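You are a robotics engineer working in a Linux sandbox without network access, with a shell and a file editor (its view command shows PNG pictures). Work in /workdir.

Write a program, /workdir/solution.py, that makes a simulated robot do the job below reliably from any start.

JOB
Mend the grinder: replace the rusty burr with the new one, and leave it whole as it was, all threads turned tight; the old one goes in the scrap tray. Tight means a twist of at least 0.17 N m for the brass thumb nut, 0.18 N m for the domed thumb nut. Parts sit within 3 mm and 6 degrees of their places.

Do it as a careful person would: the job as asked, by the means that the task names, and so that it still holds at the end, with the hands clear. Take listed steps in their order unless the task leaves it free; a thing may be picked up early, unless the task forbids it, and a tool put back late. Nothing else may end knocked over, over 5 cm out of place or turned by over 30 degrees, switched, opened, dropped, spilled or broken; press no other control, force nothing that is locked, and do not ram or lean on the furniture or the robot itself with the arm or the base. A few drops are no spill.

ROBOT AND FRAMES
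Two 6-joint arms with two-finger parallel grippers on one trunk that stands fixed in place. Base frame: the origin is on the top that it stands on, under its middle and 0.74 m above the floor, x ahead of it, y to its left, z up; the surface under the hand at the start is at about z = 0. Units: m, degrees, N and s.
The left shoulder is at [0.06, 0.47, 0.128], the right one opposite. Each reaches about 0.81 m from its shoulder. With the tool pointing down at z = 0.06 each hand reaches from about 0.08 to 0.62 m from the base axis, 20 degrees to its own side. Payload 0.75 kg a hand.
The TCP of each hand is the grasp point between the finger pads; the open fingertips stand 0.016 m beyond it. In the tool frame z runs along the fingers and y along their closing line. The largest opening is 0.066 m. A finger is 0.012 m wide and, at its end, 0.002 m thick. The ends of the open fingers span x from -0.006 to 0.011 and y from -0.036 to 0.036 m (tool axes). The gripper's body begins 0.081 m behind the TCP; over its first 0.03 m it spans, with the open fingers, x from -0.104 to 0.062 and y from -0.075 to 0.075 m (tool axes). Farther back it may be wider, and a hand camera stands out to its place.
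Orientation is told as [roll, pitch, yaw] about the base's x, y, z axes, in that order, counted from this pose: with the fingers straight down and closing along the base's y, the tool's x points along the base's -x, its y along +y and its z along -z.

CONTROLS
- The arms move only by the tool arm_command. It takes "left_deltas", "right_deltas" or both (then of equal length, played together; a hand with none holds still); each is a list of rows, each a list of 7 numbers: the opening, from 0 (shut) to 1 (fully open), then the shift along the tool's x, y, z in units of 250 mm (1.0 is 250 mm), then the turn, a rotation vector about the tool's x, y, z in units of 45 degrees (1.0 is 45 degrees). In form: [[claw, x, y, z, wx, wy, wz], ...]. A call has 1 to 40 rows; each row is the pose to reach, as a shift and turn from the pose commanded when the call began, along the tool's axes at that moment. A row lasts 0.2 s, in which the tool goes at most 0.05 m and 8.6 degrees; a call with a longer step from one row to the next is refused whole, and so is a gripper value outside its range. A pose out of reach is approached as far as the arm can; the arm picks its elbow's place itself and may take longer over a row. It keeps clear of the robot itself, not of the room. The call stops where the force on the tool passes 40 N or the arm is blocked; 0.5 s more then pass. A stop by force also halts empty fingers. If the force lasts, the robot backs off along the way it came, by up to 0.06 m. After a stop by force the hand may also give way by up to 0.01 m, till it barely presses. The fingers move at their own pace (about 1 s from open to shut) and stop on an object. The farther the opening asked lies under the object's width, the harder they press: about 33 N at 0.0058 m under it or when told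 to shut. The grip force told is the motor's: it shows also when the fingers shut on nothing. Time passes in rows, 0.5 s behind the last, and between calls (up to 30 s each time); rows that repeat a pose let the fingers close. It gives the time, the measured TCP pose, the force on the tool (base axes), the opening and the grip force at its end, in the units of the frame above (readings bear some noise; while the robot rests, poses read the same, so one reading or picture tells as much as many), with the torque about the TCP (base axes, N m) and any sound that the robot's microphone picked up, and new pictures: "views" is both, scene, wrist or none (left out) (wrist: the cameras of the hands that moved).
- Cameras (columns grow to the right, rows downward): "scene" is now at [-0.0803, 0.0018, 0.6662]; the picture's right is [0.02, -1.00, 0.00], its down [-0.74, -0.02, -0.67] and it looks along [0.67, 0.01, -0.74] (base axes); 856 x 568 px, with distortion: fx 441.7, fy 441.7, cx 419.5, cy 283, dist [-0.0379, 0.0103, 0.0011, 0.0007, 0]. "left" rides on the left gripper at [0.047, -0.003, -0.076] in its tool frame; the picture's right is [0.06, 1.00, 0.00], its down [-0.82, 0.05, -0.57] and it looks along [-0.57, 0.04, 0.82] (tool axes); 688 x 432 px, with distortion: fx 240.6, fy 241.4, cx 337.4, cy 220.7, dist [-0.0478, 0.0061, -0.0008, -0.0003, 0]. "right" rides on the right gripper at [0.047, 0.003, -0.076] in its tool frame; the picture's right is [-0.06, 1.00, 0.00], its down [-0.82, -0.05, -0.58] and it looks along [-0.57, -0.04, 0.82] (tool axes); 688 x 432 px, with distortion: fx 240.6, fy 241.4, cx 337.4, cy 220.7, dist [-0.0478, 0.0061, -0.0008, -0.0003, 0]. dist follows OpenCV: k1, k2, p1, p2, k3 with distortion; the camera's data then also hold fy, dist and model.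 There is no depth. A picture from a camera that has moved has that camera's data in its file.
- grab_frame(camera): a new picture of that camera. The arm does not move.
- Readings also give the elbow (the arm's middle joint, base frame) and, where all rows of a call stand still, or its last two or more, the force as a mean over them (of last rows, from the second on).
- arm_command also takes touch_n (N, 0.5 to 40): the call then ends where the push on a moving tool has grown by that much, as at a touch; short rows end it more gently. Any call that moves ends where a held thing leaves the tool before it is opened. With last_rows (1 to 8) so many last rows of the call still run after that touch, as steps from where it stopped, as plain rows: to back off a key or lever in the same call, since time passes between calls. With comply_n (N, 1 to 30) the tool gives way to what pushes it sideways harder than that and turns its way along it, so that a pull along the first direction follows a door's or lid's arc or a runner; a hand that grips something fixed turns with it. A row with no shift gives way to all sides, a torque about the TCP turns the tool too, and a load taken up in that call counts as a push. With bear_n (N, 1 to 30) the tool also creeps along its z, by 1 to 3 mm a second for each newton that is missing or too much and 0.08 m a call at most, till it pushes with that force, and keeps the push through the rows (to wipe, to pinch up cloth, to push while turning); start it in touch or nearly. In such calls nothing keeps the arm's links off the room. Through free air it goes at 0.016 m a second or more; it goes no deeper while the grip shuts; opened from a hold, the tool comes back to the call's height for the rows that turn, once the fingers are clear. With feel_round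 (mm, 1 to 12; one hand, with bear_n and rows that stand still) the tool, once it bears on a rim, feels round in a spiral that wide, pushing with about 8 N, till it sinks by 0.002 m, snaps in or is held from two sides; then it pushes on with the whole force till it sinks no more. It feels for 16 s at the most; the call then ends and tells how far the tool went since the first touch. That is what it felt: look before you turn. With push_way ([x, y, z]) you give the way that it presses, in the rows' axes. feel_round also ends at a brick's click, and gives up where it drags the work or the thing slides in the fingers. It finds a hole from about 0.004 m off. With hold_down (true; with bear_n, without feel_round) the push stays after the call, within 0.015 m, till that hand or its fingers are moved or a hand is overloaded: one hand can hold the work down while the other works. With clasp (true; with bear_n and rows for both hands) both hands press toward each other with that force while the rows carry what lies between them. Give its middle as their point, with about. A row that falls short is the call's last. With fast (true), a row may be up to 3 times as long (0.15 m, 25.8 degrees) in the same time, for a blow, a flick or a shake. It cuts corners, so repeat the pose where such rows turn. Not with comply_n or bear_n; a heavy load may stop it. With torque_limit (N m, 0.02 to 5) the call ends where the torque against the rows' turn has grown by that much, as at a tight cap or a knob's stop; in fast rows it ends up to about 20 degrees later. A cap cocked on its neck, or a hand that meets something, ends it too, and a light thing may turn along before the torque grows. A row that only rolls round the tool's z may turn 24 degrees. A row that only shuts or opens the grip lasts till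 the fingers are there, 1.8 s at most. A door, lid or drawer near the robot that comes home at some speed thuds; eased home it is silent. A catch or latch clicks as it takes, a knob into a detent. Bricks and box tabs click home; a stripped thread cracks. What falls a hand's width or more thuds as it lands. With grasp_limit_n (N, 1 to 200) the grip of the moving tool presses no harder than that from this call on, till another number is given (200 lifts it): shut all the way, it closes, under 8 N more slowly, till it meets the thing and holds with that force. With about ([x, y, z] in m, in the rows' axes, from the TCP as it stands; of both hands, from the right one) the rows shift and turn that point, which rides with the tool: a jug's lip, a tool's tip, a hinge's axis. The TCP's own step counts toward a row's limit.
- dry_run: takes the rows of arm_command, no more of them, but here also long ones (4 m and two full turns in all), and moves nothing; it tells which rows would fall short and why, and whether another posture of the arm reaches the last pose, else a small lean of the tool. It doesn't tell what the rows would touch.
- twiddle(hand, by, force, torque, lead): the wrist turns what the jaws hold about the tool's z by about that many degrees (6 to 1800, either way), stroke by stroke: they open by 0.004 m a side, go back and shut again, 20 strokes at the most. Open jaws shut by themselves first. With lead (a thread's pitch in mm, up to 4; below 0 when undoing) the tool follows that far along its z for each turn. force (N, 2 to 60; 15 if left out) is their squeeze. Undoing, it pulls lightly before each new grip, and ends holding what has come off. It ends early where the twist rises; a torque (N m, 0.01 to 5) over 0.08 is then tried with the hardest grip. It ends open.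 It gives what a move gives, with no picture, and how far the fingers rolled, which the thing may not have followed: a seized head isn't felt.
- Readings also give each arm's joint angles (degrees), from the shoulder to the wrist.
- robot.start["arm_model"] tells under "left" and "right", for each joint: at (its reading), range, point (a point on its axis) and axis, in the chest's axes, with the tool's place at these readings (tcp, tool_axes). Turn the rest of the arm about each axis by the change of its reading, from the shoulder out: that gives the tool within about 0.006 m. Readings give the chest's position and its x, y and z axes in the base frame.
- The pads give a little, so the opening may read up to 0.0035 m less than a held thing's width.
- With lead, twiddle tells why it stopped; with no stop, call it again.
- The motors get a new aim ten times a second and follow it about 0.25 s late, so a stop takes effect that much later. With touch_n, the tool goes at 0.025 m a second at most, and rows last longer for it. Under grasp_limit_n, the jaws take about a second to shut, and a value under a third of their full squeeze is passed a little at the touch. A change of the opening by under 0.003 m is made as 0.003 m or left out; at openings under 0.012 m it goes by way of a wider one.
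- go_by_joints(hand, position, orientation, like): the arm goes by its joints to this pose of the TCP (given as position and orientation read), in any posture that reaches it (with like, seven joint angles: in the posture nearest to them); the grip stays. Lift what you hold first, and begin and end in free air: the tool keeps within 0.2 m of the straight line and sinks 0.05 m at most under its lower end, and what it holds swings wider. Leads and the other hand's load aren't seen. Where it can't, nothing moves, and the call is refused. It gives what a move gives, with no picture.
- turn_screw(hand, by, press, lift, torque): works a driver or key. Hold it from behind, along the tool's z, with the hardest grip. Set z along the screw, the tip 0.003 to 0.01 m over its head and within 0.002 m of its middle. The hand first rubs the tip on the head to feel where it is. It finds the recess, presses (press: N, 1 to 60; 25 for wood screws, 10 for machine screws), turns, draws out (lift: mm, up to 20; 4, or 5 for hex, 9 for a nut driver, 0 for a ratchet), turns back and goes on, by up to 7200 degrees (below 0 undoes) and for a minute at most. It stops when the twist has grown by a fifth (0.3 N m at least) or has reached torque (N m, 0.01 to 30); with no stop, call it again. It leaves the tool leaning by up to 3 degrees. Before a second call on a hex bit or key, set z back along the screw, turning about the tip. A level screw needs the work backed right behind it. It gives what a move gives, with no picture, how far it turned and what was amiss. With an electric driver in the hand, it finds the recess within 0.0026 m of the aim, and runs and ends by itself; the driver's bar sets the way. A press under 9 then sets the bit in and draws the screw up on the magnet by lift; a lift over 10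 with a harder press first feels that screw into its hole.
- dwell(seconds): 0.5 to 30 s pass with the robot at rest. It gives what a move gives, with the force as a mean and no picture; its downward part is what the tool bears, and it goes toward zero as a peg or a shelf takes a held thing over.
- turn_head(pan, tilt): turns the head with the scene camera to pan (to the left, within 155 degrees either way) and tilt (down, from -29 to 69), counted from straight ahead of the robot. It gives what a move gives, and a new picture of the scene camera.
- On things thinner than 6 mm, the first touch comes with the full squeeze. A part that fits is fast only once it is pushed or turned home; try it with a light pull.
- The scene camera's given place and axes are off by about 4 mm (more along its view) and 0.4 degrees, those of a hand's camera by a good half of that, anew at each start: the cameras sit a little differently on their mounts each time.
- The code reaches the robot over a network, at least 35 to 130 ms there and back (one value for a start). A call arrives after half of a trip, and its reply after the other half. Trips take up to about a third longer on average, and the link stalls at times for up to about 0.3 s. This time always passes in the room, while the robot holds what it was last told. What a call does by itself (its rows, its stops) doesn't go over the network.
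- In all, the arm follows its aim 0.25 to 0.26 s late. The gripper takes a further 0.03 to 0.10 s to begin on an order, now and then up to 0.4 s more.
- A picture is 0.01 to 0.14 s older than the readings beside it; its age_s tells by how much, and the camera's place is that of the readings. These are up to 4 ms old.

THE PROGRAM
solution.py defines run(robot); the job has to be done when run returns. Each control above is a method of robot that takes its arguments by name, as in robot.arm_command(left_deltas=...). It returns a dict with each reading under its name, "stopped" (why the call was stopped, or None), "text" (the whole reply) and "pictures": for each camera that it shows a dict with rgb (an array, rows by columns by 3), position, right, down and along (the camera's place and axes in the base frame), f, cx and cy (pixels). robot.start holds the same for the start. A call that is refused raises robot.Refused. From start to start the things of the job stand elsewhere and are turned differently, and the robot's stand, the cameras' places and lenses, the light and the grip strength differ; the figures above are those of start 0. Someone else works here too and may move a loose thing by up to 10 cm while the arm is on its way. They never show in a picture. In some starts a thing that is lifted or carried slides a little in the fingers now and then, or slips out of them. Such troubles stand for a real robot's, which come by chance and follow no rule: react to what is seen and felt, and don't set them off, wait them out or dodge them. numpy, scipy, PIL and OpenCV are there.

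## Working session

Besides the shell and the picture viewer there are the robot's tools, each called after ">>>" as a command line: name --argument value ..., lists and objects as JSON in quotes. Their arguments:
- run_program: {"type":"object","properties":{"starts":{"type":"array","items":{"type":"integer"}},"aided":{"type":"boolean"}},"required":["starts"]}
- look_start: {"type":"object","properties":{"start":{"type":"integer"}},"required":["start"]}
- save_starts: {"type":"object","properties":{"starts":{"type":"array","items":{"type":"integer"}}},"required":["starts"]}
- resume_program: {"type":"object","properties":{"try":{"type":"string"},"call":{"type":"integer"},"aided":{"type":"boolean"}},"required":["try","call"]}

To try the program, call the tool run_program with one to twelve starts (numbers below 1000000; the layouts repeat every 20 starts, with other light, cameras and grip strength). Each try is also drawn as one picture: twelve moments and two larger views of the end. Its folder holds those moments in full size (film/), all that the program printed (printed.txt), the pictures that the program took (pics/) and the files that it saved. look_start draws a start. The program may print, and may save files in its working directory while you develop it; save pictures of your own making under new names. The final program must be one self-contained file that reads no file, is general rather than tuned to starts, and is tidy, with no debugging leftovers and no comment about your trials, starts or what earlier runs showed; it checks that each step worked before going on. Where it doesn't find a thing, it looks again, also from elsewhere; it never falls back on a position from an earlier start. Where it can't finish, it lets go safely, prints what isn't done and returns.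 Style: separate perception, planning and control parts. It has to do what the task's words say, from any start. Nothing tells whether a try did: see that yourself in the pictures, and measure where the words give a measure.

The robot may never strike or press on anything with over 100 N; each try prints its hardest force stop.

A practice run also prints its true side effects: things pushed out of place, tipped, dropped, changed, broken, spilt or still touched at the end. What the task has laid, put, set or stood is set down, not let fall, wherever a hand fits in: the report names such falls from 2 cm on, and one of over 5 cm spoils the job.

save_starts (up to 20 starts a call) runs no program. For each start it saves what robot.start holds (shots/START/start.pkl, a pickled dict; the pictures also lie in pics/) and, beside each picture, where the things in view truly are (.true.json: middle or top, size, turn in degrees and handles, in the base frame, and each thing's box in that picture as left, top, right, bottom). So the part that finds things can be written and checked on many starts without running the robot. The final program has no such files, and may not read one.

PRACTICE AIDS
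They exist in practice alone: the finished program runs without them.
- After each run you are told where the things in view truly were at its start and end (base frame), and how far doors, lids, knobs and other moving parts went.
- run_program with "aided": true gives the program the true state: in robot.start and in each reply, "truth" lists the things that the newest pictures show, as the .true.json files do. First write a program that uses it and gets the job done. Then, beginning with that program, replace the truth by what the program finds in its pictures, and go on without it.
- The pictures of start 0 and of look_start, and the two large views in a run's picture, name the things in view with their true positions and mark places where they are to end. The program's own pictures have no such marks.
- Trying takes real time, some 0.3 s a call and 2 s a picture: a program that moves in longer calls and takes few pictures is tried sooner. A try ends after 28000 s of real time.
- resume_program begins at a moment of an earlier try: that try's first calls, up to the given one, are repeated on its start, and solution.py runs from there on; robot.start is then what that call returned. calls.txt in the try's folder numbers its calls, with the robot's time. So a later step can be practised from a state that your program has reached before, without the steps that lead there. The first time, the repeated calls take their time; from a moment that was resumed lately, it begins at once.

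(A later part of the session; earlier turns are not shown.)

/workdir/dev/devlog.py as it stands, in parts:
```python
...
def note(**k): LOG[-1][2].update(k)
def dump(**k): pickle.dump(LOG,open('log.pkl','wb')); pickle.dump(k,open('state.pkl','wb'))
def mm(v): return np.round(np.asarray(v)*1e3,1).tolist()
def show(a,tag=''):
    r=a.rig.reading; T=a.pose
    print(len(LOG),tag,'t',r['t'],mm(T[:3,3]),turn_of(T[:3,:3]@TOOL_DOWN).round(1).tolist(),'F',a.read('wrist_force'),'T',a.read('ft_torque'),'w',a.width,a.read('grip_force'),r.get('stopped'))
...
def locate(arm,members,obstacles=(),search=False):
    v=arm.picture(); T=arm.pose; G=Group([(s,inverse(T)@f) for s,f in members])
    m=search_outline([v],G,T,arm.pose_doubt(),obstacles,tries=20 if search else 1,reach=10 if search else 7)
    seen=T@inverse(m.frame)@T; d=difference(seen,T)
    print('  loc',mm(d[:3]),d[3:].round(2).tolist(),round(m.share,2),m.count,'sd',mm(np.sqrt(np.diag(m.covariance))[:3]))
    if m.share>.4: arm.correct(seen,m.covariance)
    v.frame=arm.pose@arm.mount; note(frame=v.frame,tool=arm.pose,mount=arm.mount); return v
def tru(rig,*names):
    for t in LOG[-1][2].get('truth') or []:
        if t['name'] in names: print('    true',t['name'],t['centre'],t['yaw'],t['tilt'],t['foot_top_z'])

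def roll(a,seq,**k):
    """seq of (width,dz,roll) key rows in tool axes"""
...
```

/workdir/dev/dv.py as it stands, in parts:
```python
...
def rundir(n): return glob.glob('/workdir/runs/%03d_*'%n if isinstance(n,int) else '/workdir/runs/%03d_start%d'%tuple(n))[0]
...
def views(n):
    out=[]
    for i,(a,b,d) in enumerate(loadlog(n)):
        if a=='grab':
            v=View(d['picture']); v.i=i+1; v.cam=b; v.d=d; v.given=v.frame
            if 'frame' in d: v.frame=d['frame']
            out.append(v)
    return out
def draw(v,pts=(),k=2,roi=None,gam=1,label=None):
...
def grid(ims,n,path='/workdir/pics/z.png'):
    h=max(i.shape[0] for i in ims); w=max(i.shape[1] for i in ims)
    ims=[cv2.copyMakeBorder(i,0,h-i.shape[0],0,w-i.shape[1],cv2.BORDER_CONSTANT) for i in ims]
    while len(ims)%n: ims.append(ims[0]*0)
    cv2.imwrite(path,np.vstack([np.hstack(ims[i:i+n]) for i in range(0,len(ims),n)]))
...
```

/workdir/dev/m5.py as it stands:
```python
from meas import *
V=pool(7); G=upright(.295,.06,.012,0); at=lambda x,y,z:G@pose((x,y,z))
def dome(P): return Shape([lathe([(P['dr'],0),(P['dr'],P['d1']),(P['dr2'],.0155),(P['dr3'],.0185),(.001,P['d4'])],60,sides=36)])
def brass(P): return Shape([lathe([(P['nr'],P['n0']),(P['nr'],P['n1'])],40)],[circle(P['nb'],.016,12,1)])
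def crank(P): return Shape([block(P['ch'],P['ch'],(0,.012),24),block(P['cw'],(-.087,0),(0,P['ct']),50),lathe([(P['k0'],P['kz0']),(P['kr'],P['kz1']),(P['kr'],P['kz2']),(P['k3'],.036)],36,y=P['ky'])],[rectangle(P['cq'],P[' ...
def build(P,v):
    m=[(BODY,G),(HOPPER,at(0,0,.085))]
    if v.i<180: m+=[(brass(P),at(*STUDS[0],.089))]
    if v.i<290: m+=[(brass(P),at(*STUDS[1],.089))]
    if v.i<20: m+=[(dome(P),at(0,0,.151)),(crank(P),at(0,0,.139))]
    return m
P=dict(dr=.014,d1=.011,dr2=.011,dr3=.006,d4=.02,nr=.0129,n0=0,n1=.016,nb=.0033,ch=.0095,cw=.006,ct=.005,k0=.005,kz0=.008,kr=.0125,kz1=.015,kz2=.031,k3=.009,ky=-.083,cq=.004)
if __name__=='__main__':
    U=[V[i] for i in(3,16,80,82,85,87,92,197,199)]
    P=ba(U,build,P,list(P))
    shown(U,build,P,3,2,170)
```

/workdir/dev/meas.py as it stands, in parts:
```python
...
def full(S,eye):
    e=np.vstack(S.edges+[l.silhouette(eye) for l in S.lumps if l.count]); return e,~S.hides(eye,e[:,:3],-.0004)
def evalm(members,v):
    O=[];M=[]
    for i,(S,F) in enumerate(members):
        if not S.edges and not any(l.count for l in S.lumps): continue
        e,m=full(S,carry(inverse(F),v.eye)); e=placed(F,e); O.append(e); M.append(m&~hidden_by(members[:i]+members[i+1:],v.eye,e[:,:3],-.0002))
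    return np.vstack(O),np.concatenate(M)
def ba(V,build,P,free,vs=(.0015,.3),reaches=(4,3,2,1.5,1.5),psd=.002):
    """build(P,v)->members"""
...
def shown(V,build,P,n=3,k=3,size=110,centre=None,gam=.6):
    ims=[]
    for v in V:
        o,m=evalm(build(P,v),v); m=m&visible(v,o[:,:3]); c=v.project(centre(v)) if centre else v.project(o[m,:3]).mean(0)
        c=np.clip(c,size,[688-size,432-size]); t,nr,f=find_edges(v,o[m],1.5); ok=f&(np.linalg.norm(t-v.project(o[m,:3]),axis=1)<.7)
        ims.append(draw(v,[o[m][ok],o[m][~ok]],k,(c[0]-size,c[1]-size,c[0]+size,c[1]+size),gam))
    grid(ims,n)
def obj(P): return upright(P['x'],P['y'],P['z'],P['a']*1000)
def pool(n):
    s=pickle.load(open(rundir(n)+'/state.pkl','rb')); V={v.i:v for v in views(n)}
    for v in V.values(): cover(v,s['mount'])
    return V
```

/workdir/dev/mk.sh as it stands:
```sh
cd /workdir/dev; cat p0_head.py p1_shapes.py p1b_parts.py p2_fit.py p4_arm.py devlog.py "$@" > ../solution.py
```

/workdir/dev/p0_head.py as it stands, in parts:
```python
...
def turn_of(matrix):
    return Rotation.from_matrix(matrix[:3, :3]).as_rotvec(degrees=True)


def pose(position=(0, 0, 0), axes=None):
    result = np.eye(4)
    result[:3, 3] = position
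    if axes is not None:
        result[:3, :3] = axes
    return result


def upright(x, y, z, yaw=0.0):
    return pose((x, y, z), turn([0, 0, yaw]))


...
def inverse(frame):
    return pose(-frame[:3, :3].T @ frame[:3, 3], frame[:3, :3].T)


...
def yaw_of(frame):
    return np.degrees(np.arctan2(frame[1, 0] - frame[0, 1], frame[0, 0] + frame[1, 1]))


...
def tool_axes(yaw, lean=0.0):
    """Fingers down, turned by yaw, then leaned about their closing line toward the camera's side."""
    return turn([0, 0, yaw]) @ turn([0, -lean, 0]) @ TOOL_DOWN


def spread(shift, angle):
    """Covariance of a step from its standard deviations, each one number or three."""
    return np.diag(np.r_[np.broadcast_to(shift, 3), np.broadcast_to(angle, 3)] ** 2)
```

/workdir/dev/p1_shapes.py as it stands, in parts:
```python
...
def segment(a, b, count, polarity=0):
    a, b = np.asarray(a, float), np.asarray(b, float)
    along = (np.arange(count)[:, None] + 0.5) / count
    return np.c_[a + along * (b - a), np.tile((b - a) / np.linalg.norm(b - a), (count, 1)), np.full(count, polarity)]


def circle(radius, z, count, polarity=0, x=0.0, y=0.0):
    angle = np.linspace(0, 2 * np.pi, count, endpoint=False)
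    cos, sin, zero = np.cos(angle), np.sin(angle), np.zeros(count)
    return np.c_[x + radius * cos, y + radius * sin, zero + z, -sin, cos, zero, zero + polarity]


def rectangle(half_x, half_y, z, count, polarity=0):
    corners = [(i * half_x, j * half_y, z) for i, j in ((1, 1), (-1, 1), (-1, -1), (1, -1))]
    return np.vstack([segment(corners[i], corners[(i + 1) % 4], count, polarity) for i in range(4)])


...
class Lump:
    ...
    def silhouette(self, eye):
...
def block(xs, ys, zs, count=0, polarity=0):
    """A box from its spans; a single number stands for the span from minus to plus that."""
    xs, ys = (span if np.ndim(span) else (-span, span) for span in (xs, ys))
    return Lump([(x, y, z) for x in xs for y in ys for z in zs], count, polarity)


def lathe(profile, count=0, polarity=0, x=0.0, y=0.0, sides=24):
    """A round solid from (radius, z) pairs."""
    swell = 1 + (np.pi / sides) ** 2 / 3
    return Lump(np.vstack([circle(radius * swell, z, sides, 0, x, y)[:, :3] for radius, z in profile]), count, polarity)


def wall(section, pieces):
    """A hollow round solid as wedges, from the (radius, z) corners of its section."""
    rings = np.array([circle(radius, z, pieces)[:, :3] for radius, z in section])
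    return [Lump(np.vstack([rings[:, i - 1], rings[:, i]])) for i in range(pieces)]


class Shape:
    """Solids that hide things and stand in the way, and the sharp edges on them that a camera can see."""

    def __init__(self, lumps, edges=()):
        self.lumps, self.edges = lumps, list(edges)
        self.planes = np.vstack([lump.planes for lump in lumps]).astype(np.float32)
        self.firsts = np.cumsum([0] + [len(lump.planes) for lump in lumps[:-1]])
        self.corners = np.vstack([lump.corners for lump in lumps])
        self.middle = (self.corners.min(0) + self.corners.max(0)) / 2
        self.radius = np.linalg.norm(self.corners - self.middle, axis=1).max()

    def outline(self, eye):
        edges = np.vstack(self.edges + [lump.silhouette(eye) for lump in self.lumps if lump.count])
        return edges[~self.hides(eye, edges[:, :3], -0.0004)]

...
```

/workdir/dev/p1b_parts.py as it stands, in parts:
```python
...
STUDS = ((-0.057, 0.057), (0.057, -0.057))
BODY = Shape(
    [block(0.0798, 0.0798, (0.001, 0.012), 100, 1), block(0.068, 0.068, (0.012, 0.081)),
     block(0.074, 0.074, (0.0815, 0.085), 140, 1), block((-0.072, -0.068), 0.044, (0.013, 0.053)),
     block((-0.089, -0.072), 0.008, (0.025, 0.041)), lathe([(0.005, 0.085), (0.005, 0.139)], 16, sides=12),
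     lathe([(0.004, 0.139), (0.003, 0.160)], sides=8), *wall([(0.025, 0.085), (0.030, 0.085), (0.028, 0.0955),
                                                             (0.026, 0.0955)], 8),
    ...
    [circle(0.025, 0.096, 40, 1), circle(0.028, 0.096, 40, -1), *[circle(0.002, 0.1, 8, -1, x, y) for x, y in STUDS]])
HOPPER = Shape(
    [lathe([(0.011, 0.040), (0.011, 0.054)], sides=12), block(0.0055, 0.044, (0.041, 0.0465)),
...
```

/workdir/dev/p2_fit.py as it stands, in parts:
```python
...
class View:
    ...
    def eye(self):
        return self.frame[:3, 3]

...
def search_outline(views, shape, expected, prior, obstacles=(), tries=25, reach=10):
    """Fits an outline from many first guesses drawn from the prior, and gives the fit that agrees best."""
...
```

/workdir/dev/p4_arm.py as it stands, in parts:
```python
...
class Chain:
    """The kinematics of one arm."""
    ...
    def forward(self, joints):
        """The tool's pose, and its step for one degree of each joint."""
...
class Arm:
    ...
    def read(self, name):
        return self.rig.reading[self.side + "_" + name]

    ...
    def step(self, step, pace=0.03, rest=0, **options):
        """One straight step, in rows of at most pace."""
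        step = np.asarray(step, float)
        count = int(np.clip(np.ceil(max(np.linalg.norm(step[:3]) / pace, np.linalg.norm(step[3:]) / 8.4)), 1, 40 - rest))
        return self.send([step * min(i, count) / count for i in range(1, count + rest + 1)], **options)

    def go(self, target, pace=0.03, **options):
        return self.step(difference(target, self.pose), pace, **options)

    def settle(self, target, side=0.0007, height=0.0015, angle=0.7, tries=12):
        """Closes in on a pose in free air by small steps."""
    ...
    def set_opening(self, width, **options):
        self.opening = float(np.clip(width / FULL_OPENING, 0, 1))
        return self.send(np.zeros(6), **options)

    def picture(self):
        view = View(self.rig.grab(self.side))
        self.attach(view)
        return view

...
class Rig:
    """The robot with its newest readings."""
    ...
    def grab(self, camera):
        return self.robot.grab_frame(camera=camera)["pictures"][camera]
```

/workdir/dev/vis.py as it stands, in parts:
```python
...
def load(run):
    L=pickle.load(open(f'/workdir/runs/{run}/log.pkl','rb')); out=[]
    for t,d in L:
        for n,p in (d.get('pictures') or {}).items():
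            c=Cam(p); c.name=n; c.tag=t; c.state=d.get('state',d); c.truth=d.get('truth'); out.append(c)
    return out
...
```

View /workdir/pics/z.png

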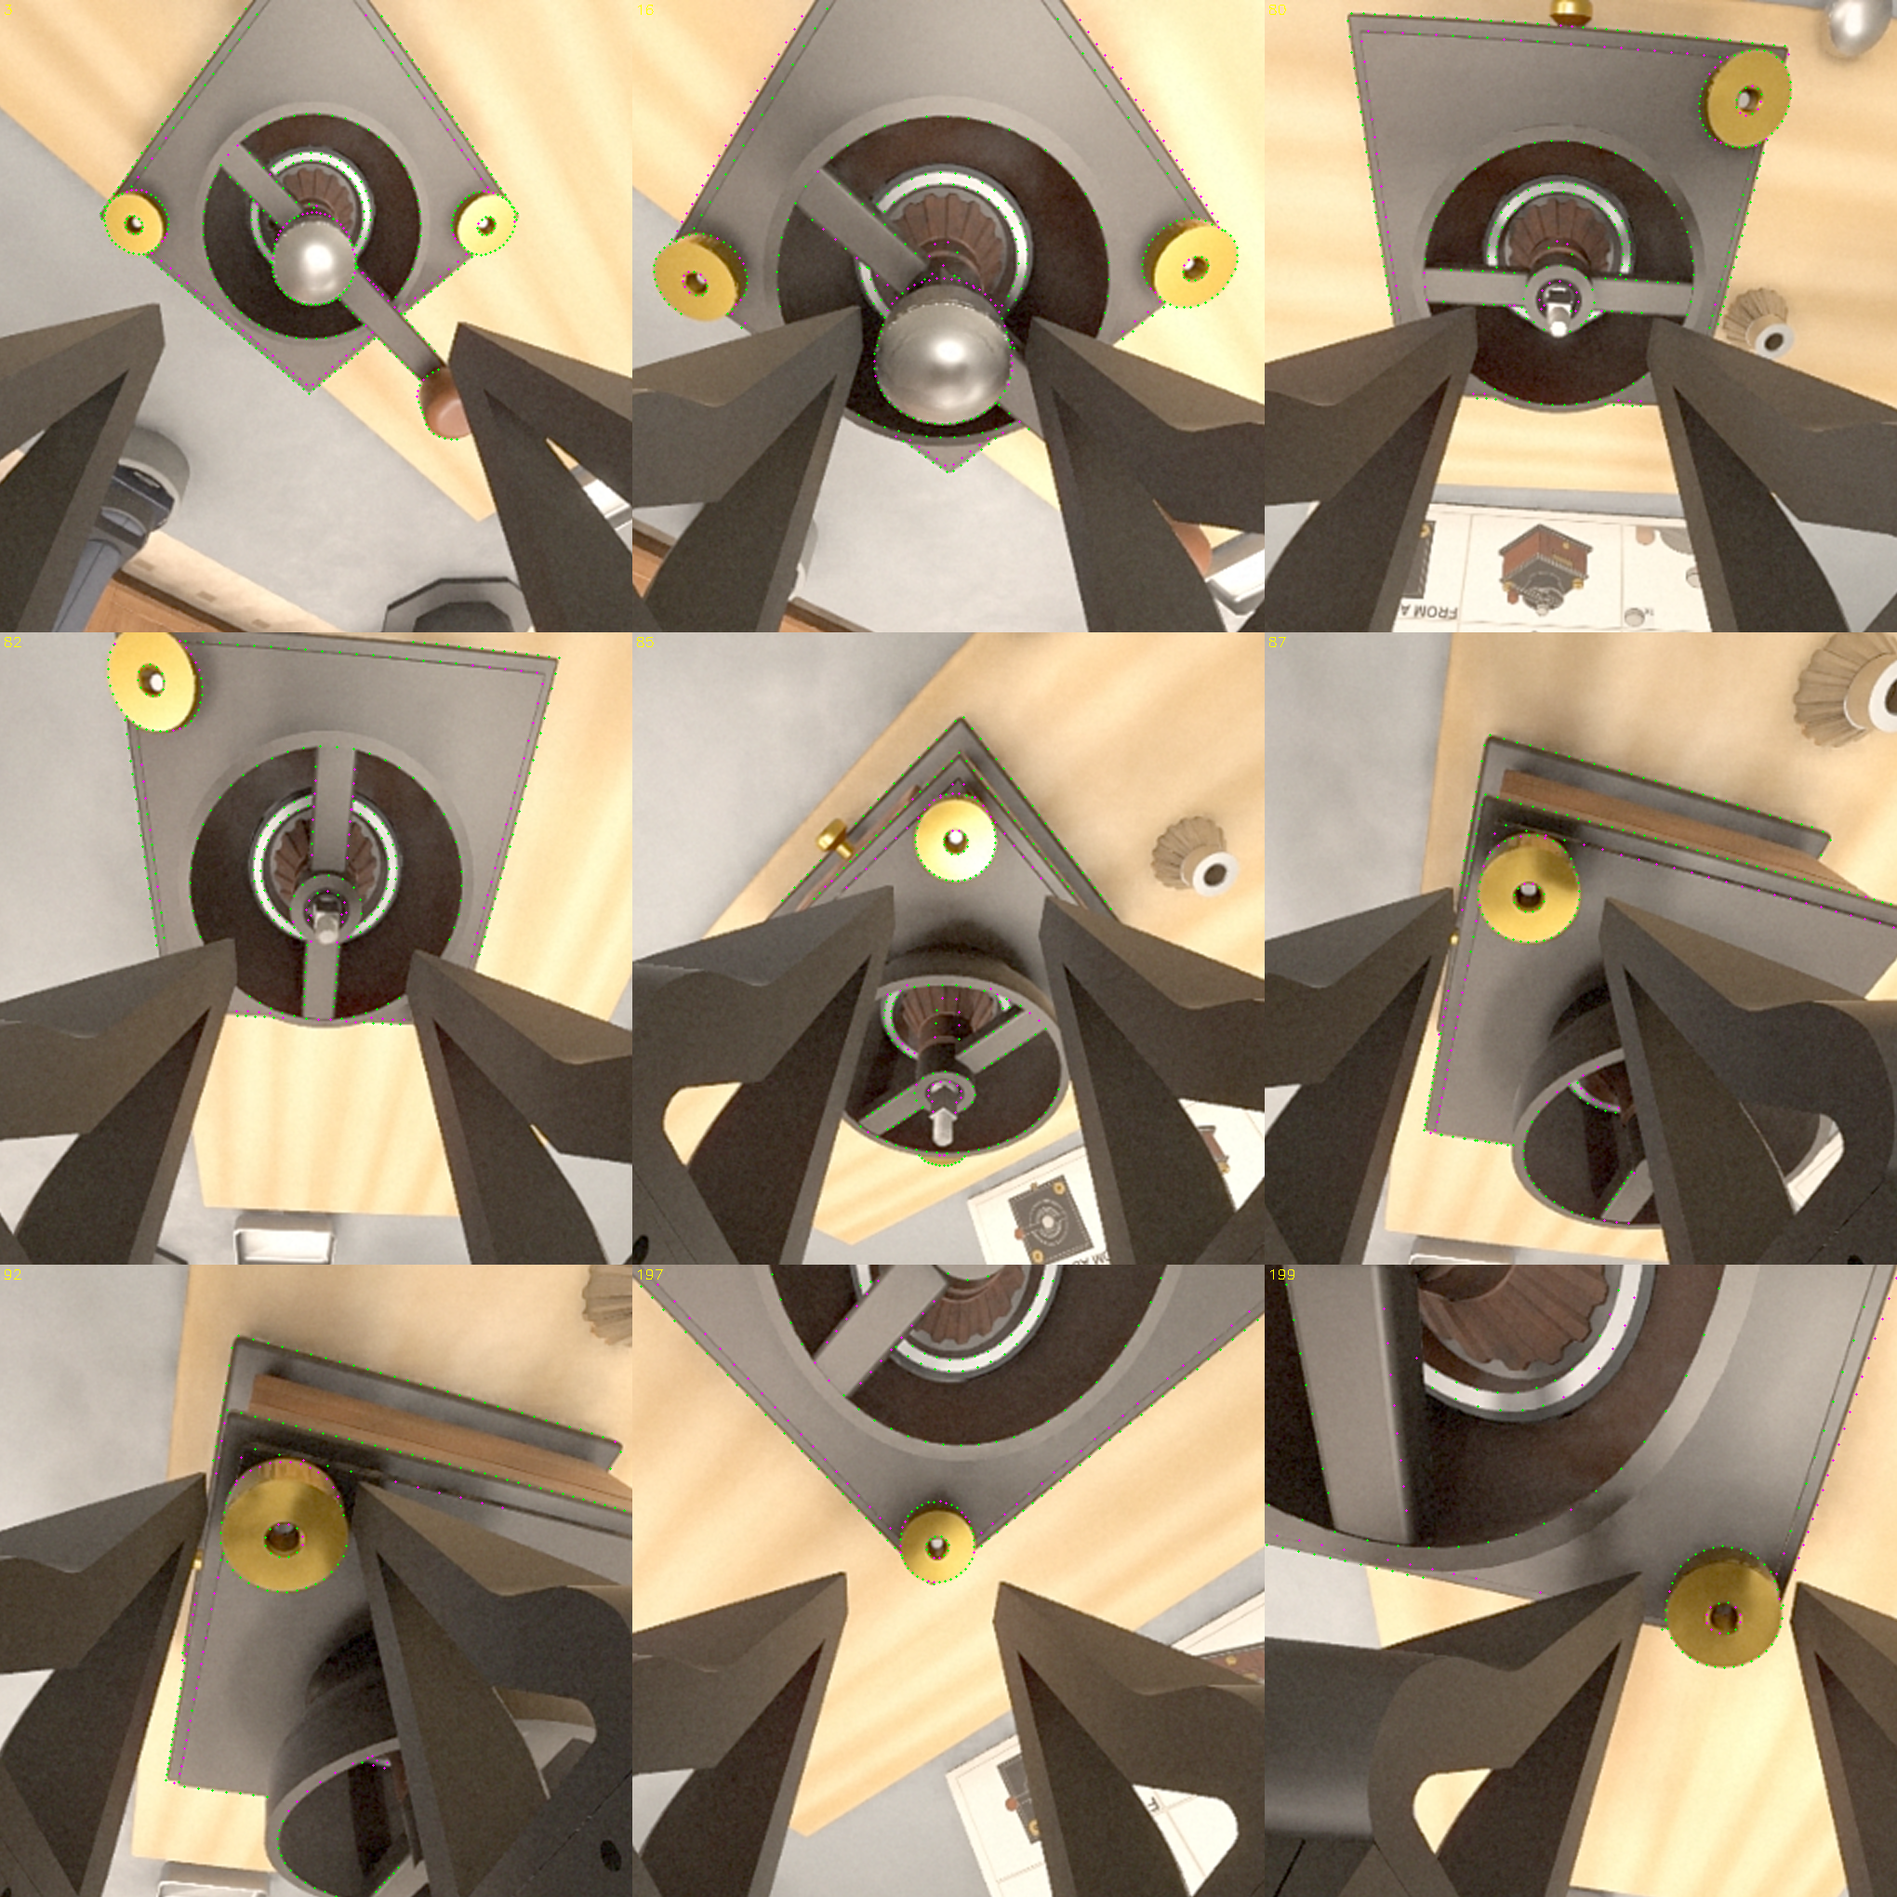

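```bash
cd /workdir/dev; python - <<'E'
s=open('p1_shapes.py').read()
s=s.replace('''    """Solids that hide things and stand in the way, and the sharp edges on them that a camera can see."""

    def __init__(self, lumps, edges=()):
        self.lumps, self.edges = lumps, list(edges)
''','''    """Solid lumps that hide things and stand in the way; sharp edges, and skins that only give a silhouette."""

    def __init__(self, lumps, edges=(), skins=()):
        self.lumps, self.edges = lumps, list(edges)
        self.skins = [lump for lump in (*lumps, *skins) if lump.count]
''').replace("[lump.silhouette(eye) for lump in self.lumps if lump.count]","[skin.silhouette(eye) for skin in self.skins]")
open('p1_shapes.py','w').write(s)
s=open('p1b_parts.py').read()
a=s.index('HOPPER = ')
s=s[:a]+'''SEATED_HOPPER = Shape(
    [lathe([(0.011, 0.040), (0.011, 0.054)], sides=12), block(0.0055, 0.044, (0.041, 0.0465)),
     *wall([(0.031, 0.004), (0.035, 0.004), (0.047, 0.040), (0.047, 0.048), (0.045, 0.048)], 12),
     *[block(span, 0.069, (0, 0.0038)) for span in ((-0.069, -0.03), (0.03, 0.069))],
     *[block(0.03, span, (0, 0.0038)) for span in ((-0.069, -0.03), (0.03, 0.069))]],
    [circle(0.0435, 0.048, 70, 1), circle(0.011, 0.054, 16),
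     *[segment((i * 0.0057, j * 0.013, 0.0465), (i * 0.0057, j * 0.04, 0.0465), 8) for i in (1, -1) for j in (1, -1)]])
HOPPER = Shape(
    SEATED_HOPPER.lumps,
    [*SEATED_HOPPER.edges, circle(0.0062, 0.054, 12, 1), *[circle(0.004, 0.0039, 10, 0, x, y) for x, y in STUDS]],
    [block(0.069, 0.069, (0.0003, 0.0037), 110, 1)])
'''
open('p1b_parts.py','w').write(s)
s=open('meas.py').read().replace("[l.silhouette(eye) for l in S.lumps if l.count]","[l.silhouette(eye) for l in S.skins]").replace("not any(l.count for l in S.lumps)","not S.skins")
open('meas.py','w').write(s)
s=open('m5.py').read().replace("(HOPPER,at","(SEATED_HOPPER,at").replace("n0=0,","n0=.005,").replace("d1=.011","d1=.013").replace("(P['dr2'],.0155)","(P['dr2'],.0165)")
open('m5.py','w').write(s)
E
python m5.py
cat > m6.py <<'E'
from m5 import *
W=pool(8)
P.update(nr=.013,n0=.0056,nb=.0036,cw=.0065,ct=.0045,ky=-.0835,x=.299,y=.394,z=.012,a=-.001,x1=.229,y1=.315,x2=.225,y2=.363,x3=.199,y3=.192,nk=.008)
def build(P,v):
    B=Shape([lathe([(P['nr'],P['n0']),(P['nr'],P['n1'])],40),lathe([(P['nk'],0),(P['nk'],P['n0'])],30)],[circle(P['nb'],.016,12,1)])
    m=[(crank(P),obj(P))]
    if v.i in(29,26,38,78):
        m+=[(B,upright(P['x1'],P['y1'],.012)),(B,upright(P['x2'],P['y2'],.012))]
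    if v.i in(26,29): m+=[(HOPPER,upright(.4212,.3232,.012,-.2))]
    return m
s=pickle.load(open(rundir(7)+'/state.pkl','rb')); ch=Chain(s['start'],'left')
U=[]
for i in(75,77):
    v=V[i]; j=np.array(v.d['reading']['left_joint angles'])[ch.used]; v.frame=ch.forward(j+s['off'])[0]@s['mount']
    m=search_outline([v],crank(P),obj(P),spread(.003,[.3,.3,1]),tries=12); print(m.share); v.frame=obj(P)@inverse(m.frame)@v.frame; U.append(v)
for i in (26,29):
    v=W[i]; F=upright(.4212,.3232,.012,-.2); m=search_outline([v],HOPPER,F,spread(.003,.7),tries=12); print(m.share); v.frame=F@inverse(m.frame)@v.frame; U.append(v)
P=ba(U,build,P,'ch cw ct k0 kz0 kr kz1 kz2 k3 ky cq x y a x1 y1 x2 y2 nr n0 nk nb'.split(),vs=(.002,.3),reaches=(5,4,3,2,1.5,1.5))
ims=[]
for v,roi in zip(U,((230,120,450,360),(230,100,450,340),(0,0,220,240),(0,0,220,240))):
    o,m=evalm(build(P,v),v); ims.append(draw(v,[o[m]],4,roi,.6))
grid(ims,2)
E
python m6.py
```

```text
share 0.84 rms 0.25
dr=14.16(0.06) d1=14.64(0.17) dr2=11.00(2.00) dr3=6.00(2.00) d4=20.00(2.00) nr=13.09(0.03) n0=5.99(0.18) n1=16.30(0.11) nb=3.94(0.04) ch=9.54(0.19) cw=6.60(0.12) ct=4.91(0.52) k0=5.00(2.00) kz0=8.00(2.00) kr=12.53(0.39) kz1=14.44(1.01) kz2=31.61(1.25) k3=9.16(0.83) ky=-83.89(0.95) cq=4.00(2.00)
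[(3, [0.1, 0.2, -1.0], [-0.08, 0.04, -0.03]), (16, [-0.1, -0.2, -1.0], [0.02, -0.07, -0.11]), (80, [-0.1, 0.1, -0.8], [-0.02, -0.04, -0.08]), (82, [-0.1, 0.3, -0.9], [-0.11, -0.02, 0.01]), (85, [0.0, -0.1, -0.8], [0.02, 0.02, -0.0]), (87, [-0.2, -0.2, -0.0], [0.25, -0.06, 0.09]), (92, [-0.3, 0.2, -0.4], [0.19, -0.11, 0.06]), (197, [-0.3, -0.2, -1.7], [-0.01, -0.21, 0.03]), (199, [-0.1, 0.4, -1.2], [-0.41, -0.1, -0.05])]
0.6220472440944882
0.6062992125984252
0.6781609195402298
0.7773109243697479
share 0.81 rms 0.22
ch=9.15(0.05) cw=7.02(0.05) ct=2.93(0.17) k0=7.33(0.80) kz0=6.28(0.97) kr=12.20(0.08) kz1=13.96(0.30) kz2=31.66(0.20) k3=8.05(0.32) ky=-83.27(0.16) cq=3.95(0.05) x=299.63(0.13) y=395.00(0.13) a=-1.03(0.10) x1=228.70(0.21) y1=316.60(0.12) x2=224.86(0.21) y2=364.49(0.13) nr=12.94(0.04) n0=4.88(0.13) nk=8.32(0.13) nb=3.89(0.09)
[(75, [1.1, 0.5, -0.9], [0.08, 0.13, -0.28]), (77, [0.5, 0.6, -0.7], [0.12, 0.05, -0.05]), (26, [-0.5, 0.0, -0.1], [-0.04, -0.14, 0.14]), (29, [-0.1, -0.1, 0.0], [0.03, -0.02, 0.01])]
```

View /workdir/pics/z.png

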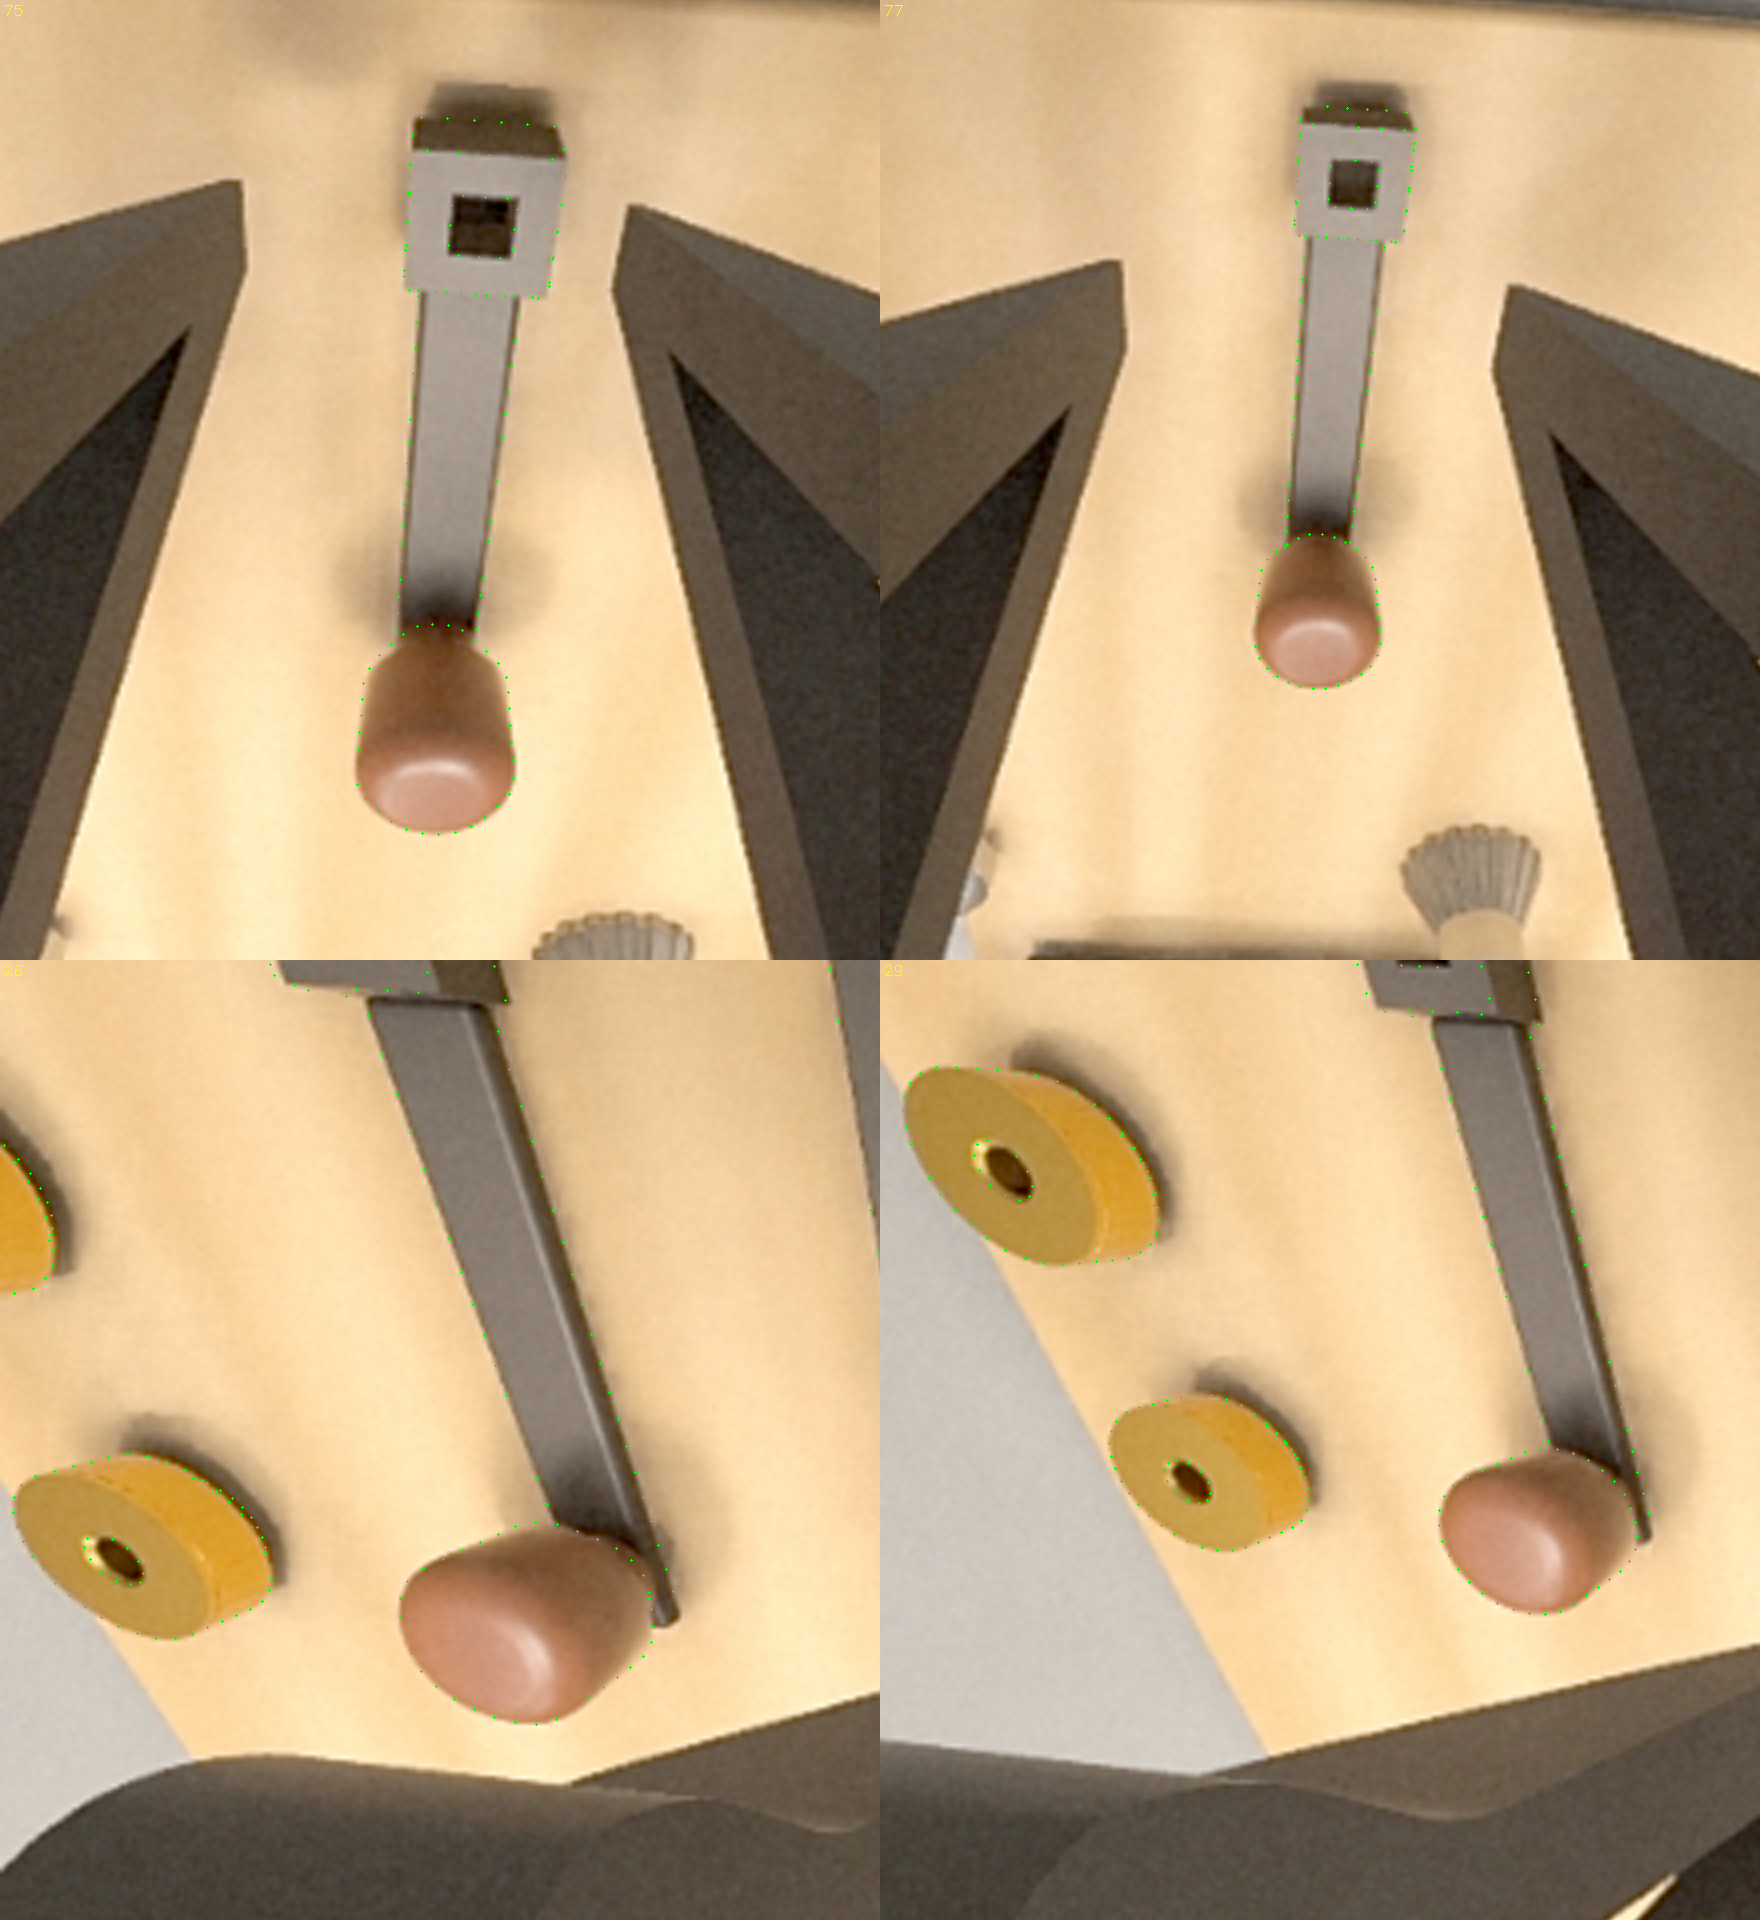

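```bash
cd /workdir/dev; cat >> p1b_parts.py <<'E'
BRASS_NUT = Shape(
    [lathe([(0.013, 0.0053), (0.013, 0.016)], 44), lathe([(0.0083, 0), (0.0083, 0.0053)], sides=12)],
    [circle(0.0128, 0.016, 20), circle(0.0037, 0.016, 8, 1)])
DOMED_NUT = Shape(
    [lathe([(0.014, 0.005), (0.014, 0.0145), (0.0105, 0.0172), (0.006, 0.0192), (0.001, 0.020)], 56),
     lathe([(0.009, 0), (0.009, 0.005)], sides=12)])
CRANK = Shape(
    [block(0.0092, 0.0092, (0, 0.012), 20), block(0.007, (-0.089, -0.009), (0, 0.004), 50),
     lathe([(0.007, 0.006), (0.0122, 0.014), (0.0122, 0.0316), (0.008, 0.036)], 36, y=-0.0832)],
    [rectangle(0.004, 0.004, 0.012, 4, 1), rectangle(0.0092, 0.0092, 0.012, 6)])
BURR = Shape(
    [lathe([(0.011, 0.022), (0.011, 0.035)], 24), lathe([(0.0198, 0), (0.0198, 0.002), (0.0115, 0.022)], 30)],
    [circle(0.011, 0.035, 28), circle(0.0058, 0.035, 20, 1)])
E
cat > m7.py <<'E'
from meas import *
V=pool(7); G=upright(.295,.06,.012,0); at=lambda x,y,z:G@pose((x,y,z))
def dome(P): return Shape([lathe([(P['dr'],P['d0']),(P['dr'],P['d1']),(P['dr2'],.0172),(P['dr3'],.0192),(.001,.02)],60,sides=36),lathe([(.009,0),(.009,.005)])],[circle(P['er'],P['ez'],30)])
def build(P,v):
    m=[(BODY,G),(SEATED_HOPPER,at(0,0,.085)),(BRASS_NUT,at(*STUDS[0],.089)),(BRASS_NUT,at(*STUDS[1],.089)),(dome(P),at(0,0,.151)),(CRANK,at(0,0,.139))]
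    return m
P=dict(dr=.014,d0=.005,d1=.0135,dr2=.0105,dr3=.006,er=.0138,ez=.0135)
U=[V[i] for i in(3,16)]
for n in (4,5):
    s=pickle.load(open(rundir(n)+'/state.pkl','rb')); print(n,[(v.i,'frame' in v.d,mm(v.frame[:3,3])) for v in views(n)])
P=ba(U,build,P,list(P))
shown(U,build,P,2,8,55,centre=lambda v:np.array([.295,.06,.175]),gam=.8)
E
python m7.py
```

```text
4 [(3, True, [267.0, 100.2, 331.3]), (17, True, [267.8, 99.4, 289.9]), (19, True, [268.5, 98.8, 259.9]), (25, True, [278.8, 17.3, 261.5]), (27, True, [276.5, 15.0, 263.5]), (29, True, [275.4, 16.6, 260.1]), (31, True, [312.8, 13.3, 239.2])]
5 [(3, True, [325.7, 95.7, 331.7]), (18, True, [328.2, 91.3, 260.8]), (25, False, [330.9, 92.6, 258.7]), (32, False, [330.7, 92.3, 257.3]), (39, False, [330.3, 92.5, 256.4]), (50, False, [330.2, 93.0, 260.8]), (61, False, [330.8, 94.9, 268.5]), (67, False, [331.6, 93.5, 270.1]), (73, False, [330.1, 92.9, 267.1]), (79, False, [331.2, 92.1, 265.5]), (85, False, [331.0, 94.2, 266.3]), (91, False, [339.2, 32.6, 264.2])]
share 0.85 rms 0.3
dr=14.19(0.06) d0=4.70(0.28) d1=14.41(0.16) dr2=10.50(2.00) dr3=6.00(2.00) er=14.20(0.04) ez=14.39(0.14)
[(3, [0.1, 0.1, -1.1], [-0.05, 0.03, -0.04]), (16, [-0.2, 0.0, -1.2], [-0.05, -0.09, -0.05])]
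```

View /workdir/pics/z.png

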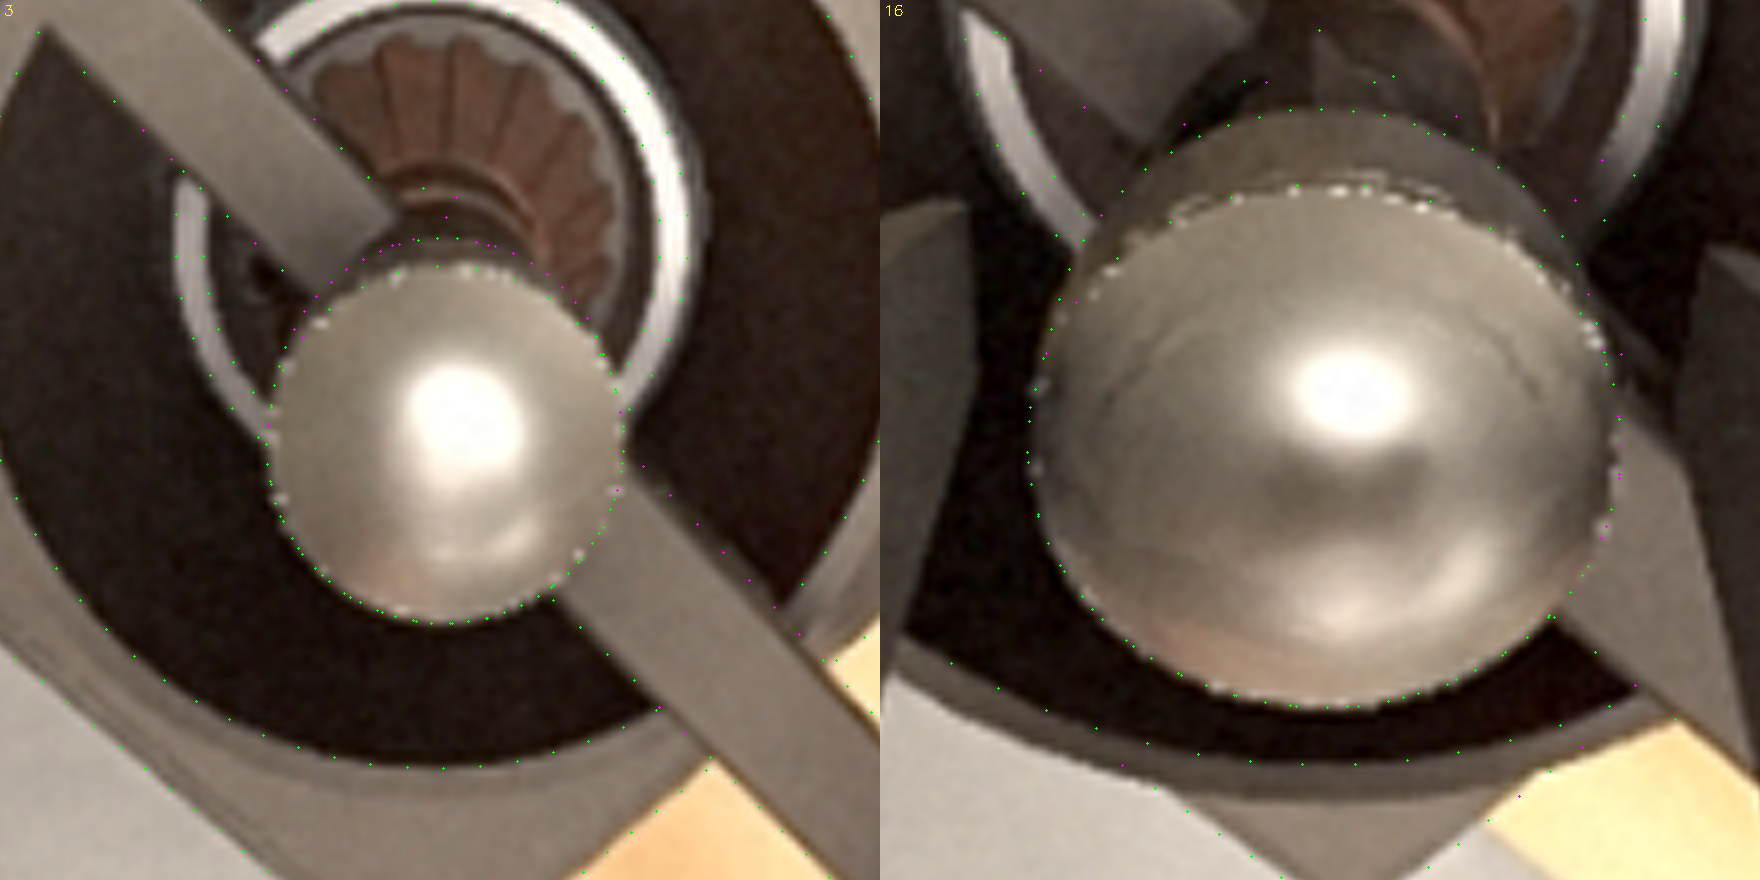

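```bash
cd /workdir/dev; python - <<'E'
s=open('p1b_parts.py').read()
s=s.replace("""     lathe([(0.009, 0), (0.009, 0.005)], sides=12)])""","""     lathe([(0.009, 0), (0.009, 0.005)], sides=12)],
    [circle(0.014, 0.0144, 24)])""")
open('p1b_parts.py','w').write(s)
E
head -n 2 ../runs/008_start4/calls.txt; tail -n 2 ../runs/008_start4/calls.txt
cat >> devlog.py <<'E'
def resume(robot,path):
    s=pickle.load(open(path,'rb')); now=dict(robot.start)
    class Fake: start=s['start']
    rig=Rig(Fake); rig.robot=robot; rig.reading.update(now); L,R=rig.arms['left'],rig.arms['right']
    L.offsets=s['off']; L.mount=s['mount']; R.mount=s['mountR']; L.opening=min(1,L.width/.066); L.doubt=np.eye(6)*.3**2; L.fixed_at=L.joints
    return rig,s
def see(a,S,F,yaw=.01,tries=10):
    v=a.picture(); m=search_outline([v],S,F,spread([.003,.003,.001],[.3,.3,yaw]),tries=tries,reach=10 if tries>1 else 5); note(frame=v.frame,tool=a.pose,mount=a.mount,part=m.frame)
    print('  see',mm(m.frame[:3,3]),round(yaw_of(m.frame),1),round(m.share,2),m.count); return m.frame
def held(a,S,H,v=None,yaw=.01):
    v=v or a.picture(); T=a.pose
    m=search_outline([v],S,T@H,spread(.002,[2,2,yaw]),tries=3,reach=5); H2=inverse(T)@m.frame; note(frame=v.frame,tool=T,mount=a.mount,held=H2)
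    print('  held',mm(H2[:3,3]),'at',mm(m.frame[:3,3]),turn_of(m.frame).round(1).tolist(),round(m.share,2),m.count,'sd',mm(np.sqrt(np.diag(m.covariance))[:3]),np.sqrt(np.diag(m.covariance))[3:].round(2).tolist()); return H2
def take(a,S,F,yaw,h,wopen,name,ys=.01):
    a.set_opening(wopen); at=lambda F,z:pose(F[:3,3]+[0,0,h+z],tool_axes(yaw+(yaw_of(F) if ys>.1 else 0)))
    a.go(at(F,.12)); a.go(at(F,.04)); F=see(a,S,F,ys); a.settle(at(F,.012),height=.003); F=see(a,S,F,ys,1); a.settle(at(F,0),height=.001); F=see(a,S,F,ys,1); tru(a.rig,name)
    a.set_opening(0); show(a,'grip'); H=held(a,S,inverse(a.pose)@F,yaw=ys); a.step([0,0,.03,0,0,0],pace=.01); H=held(a,S,H,yaw=ys); tru(a.rig,name); return H
def over(a,S,H,F,members,name,ys=.01,n=2):
    a.go(F@inverse(H))
    for i in range(n):
        v=locate(a,members,[(S,a.pose@H)],search=i==0); H=held(a,S,H,v,ys); tru(a.rig,name)
        a.settle(F@inverse(H),side=.0005); print('   part at',mm((a.pose@H)[:3,3]))
    return H
E
cat > e7.py <<'E'
def run(robot):
    rig,s=resume(robot,'/workdir/runs/008_start4/state.pkl'); L,R=rig.arms['left'],rig.arms['right']
    try:
        G=upright(.2958,.0622,.012,1); at=lambda x,y,z:G@pose((x,y,z)); base=[(BODY,G)]
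        H=take(L,BURR,upright(.352,.191,.012,1),0,.0395,.036,'burr')
        L.go(upright(.352,.191,.185,1)@inverse(H)); H=over(L,BURR,H,at(0,0,.166),base,'burr')
        for k in range(3):
            L.step([0,0,-.031,0,0,0],pace=.004,touch_n=5); show(L,'down'); v=locate(L,base,[(BURR,L.pose@H)]); tru(rig,'burr','coffee grinder')
            if rig.reading['stopped']: break
        L.set_opening(.036); L.step([0,0,.075,0,0,0]); base+=[(BURR,at(0,0,.085))]; locate(L,base); tru(rig,'burr')
        L.go(pose([.42,.32,.22],tool_axes(-90)))
        H=take(L,HOPPER,upright(.421,.323,.012),-90,.052,.036,'iron hopper',2)
        L.go(upright(.40,.3,.185,1)@inverse(H)); H=held(L,HOPPER,H,yaw=1); L.go(upright(.296,.062,.185,1)@inverse(H))
        H=over(L,HOPPER,H,at(0,0,.135),base,'iron hopper',1)
        L.step([0,0,-.028,0,0,0],pace=.004,touch_n=5); show(L,'down'); H=over(L,HOPPER,H,at(0,0,.106),base,'iron hopper',1,1)
        L.step([0,0,-.031,0,0,0],pace=.004,touch_n=5); show(L,'down'); v=locate(L,base,[(HOPPER,L.pose@H)]); tru(rig,'iron hopper','coffee grinder')
        L.set_opening(.036); L.step([0,0,.06,0,0,0]); base+=[(SEATED_HOPPER,at(0,0,.085))]; locate(L,base); tru(rig,'iron hopper')
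        L.go(pose([.229,.315,.2],tool_axes(-10)))
        H=take(L,BRASS_NUT,upright(.229,.315,.012,0),-10,.0185,.036,'brass thumb nut')
        L.go(upright(.229,.315,.14,0)@inverse(H)); L.go(at(*STUDS[0],.125)@inverse(H))
        H=over(L,BRASS_NUT,H,at(*STUDS[0],.106),base,'brass thumb nut')
        L.step([0,0,-.02,0,0,0],pace=.002,touch_n=5); show(L,'down'); v=locate(L,base,[(BRASS_NUT,L.pose@H)]); held(L,BRASS_NUT,H,v); tru(rig,'brass thumb nut','coffee grinder')
        for k in range(8):
            roll(L,[(0,0,0),(0,0,70),(0,0,70)]); show(L,'in'); rig.grab('left'); tru(rig,'brass thumb nut'); roll(L,[(.034,0,0),(.034,0,-70),(.034,0,-70)]); show(L,'back')
    finally: dump(off=L.offsets,mount=L.mount,mountR=R.mount,start=s['start'])
E
sh mk.sh e7.py
```

```text
1 2.8 s arm_command
2 6.8 s arm_command
403 581.8 s grab_frame
404 583.0 s arm_command
```

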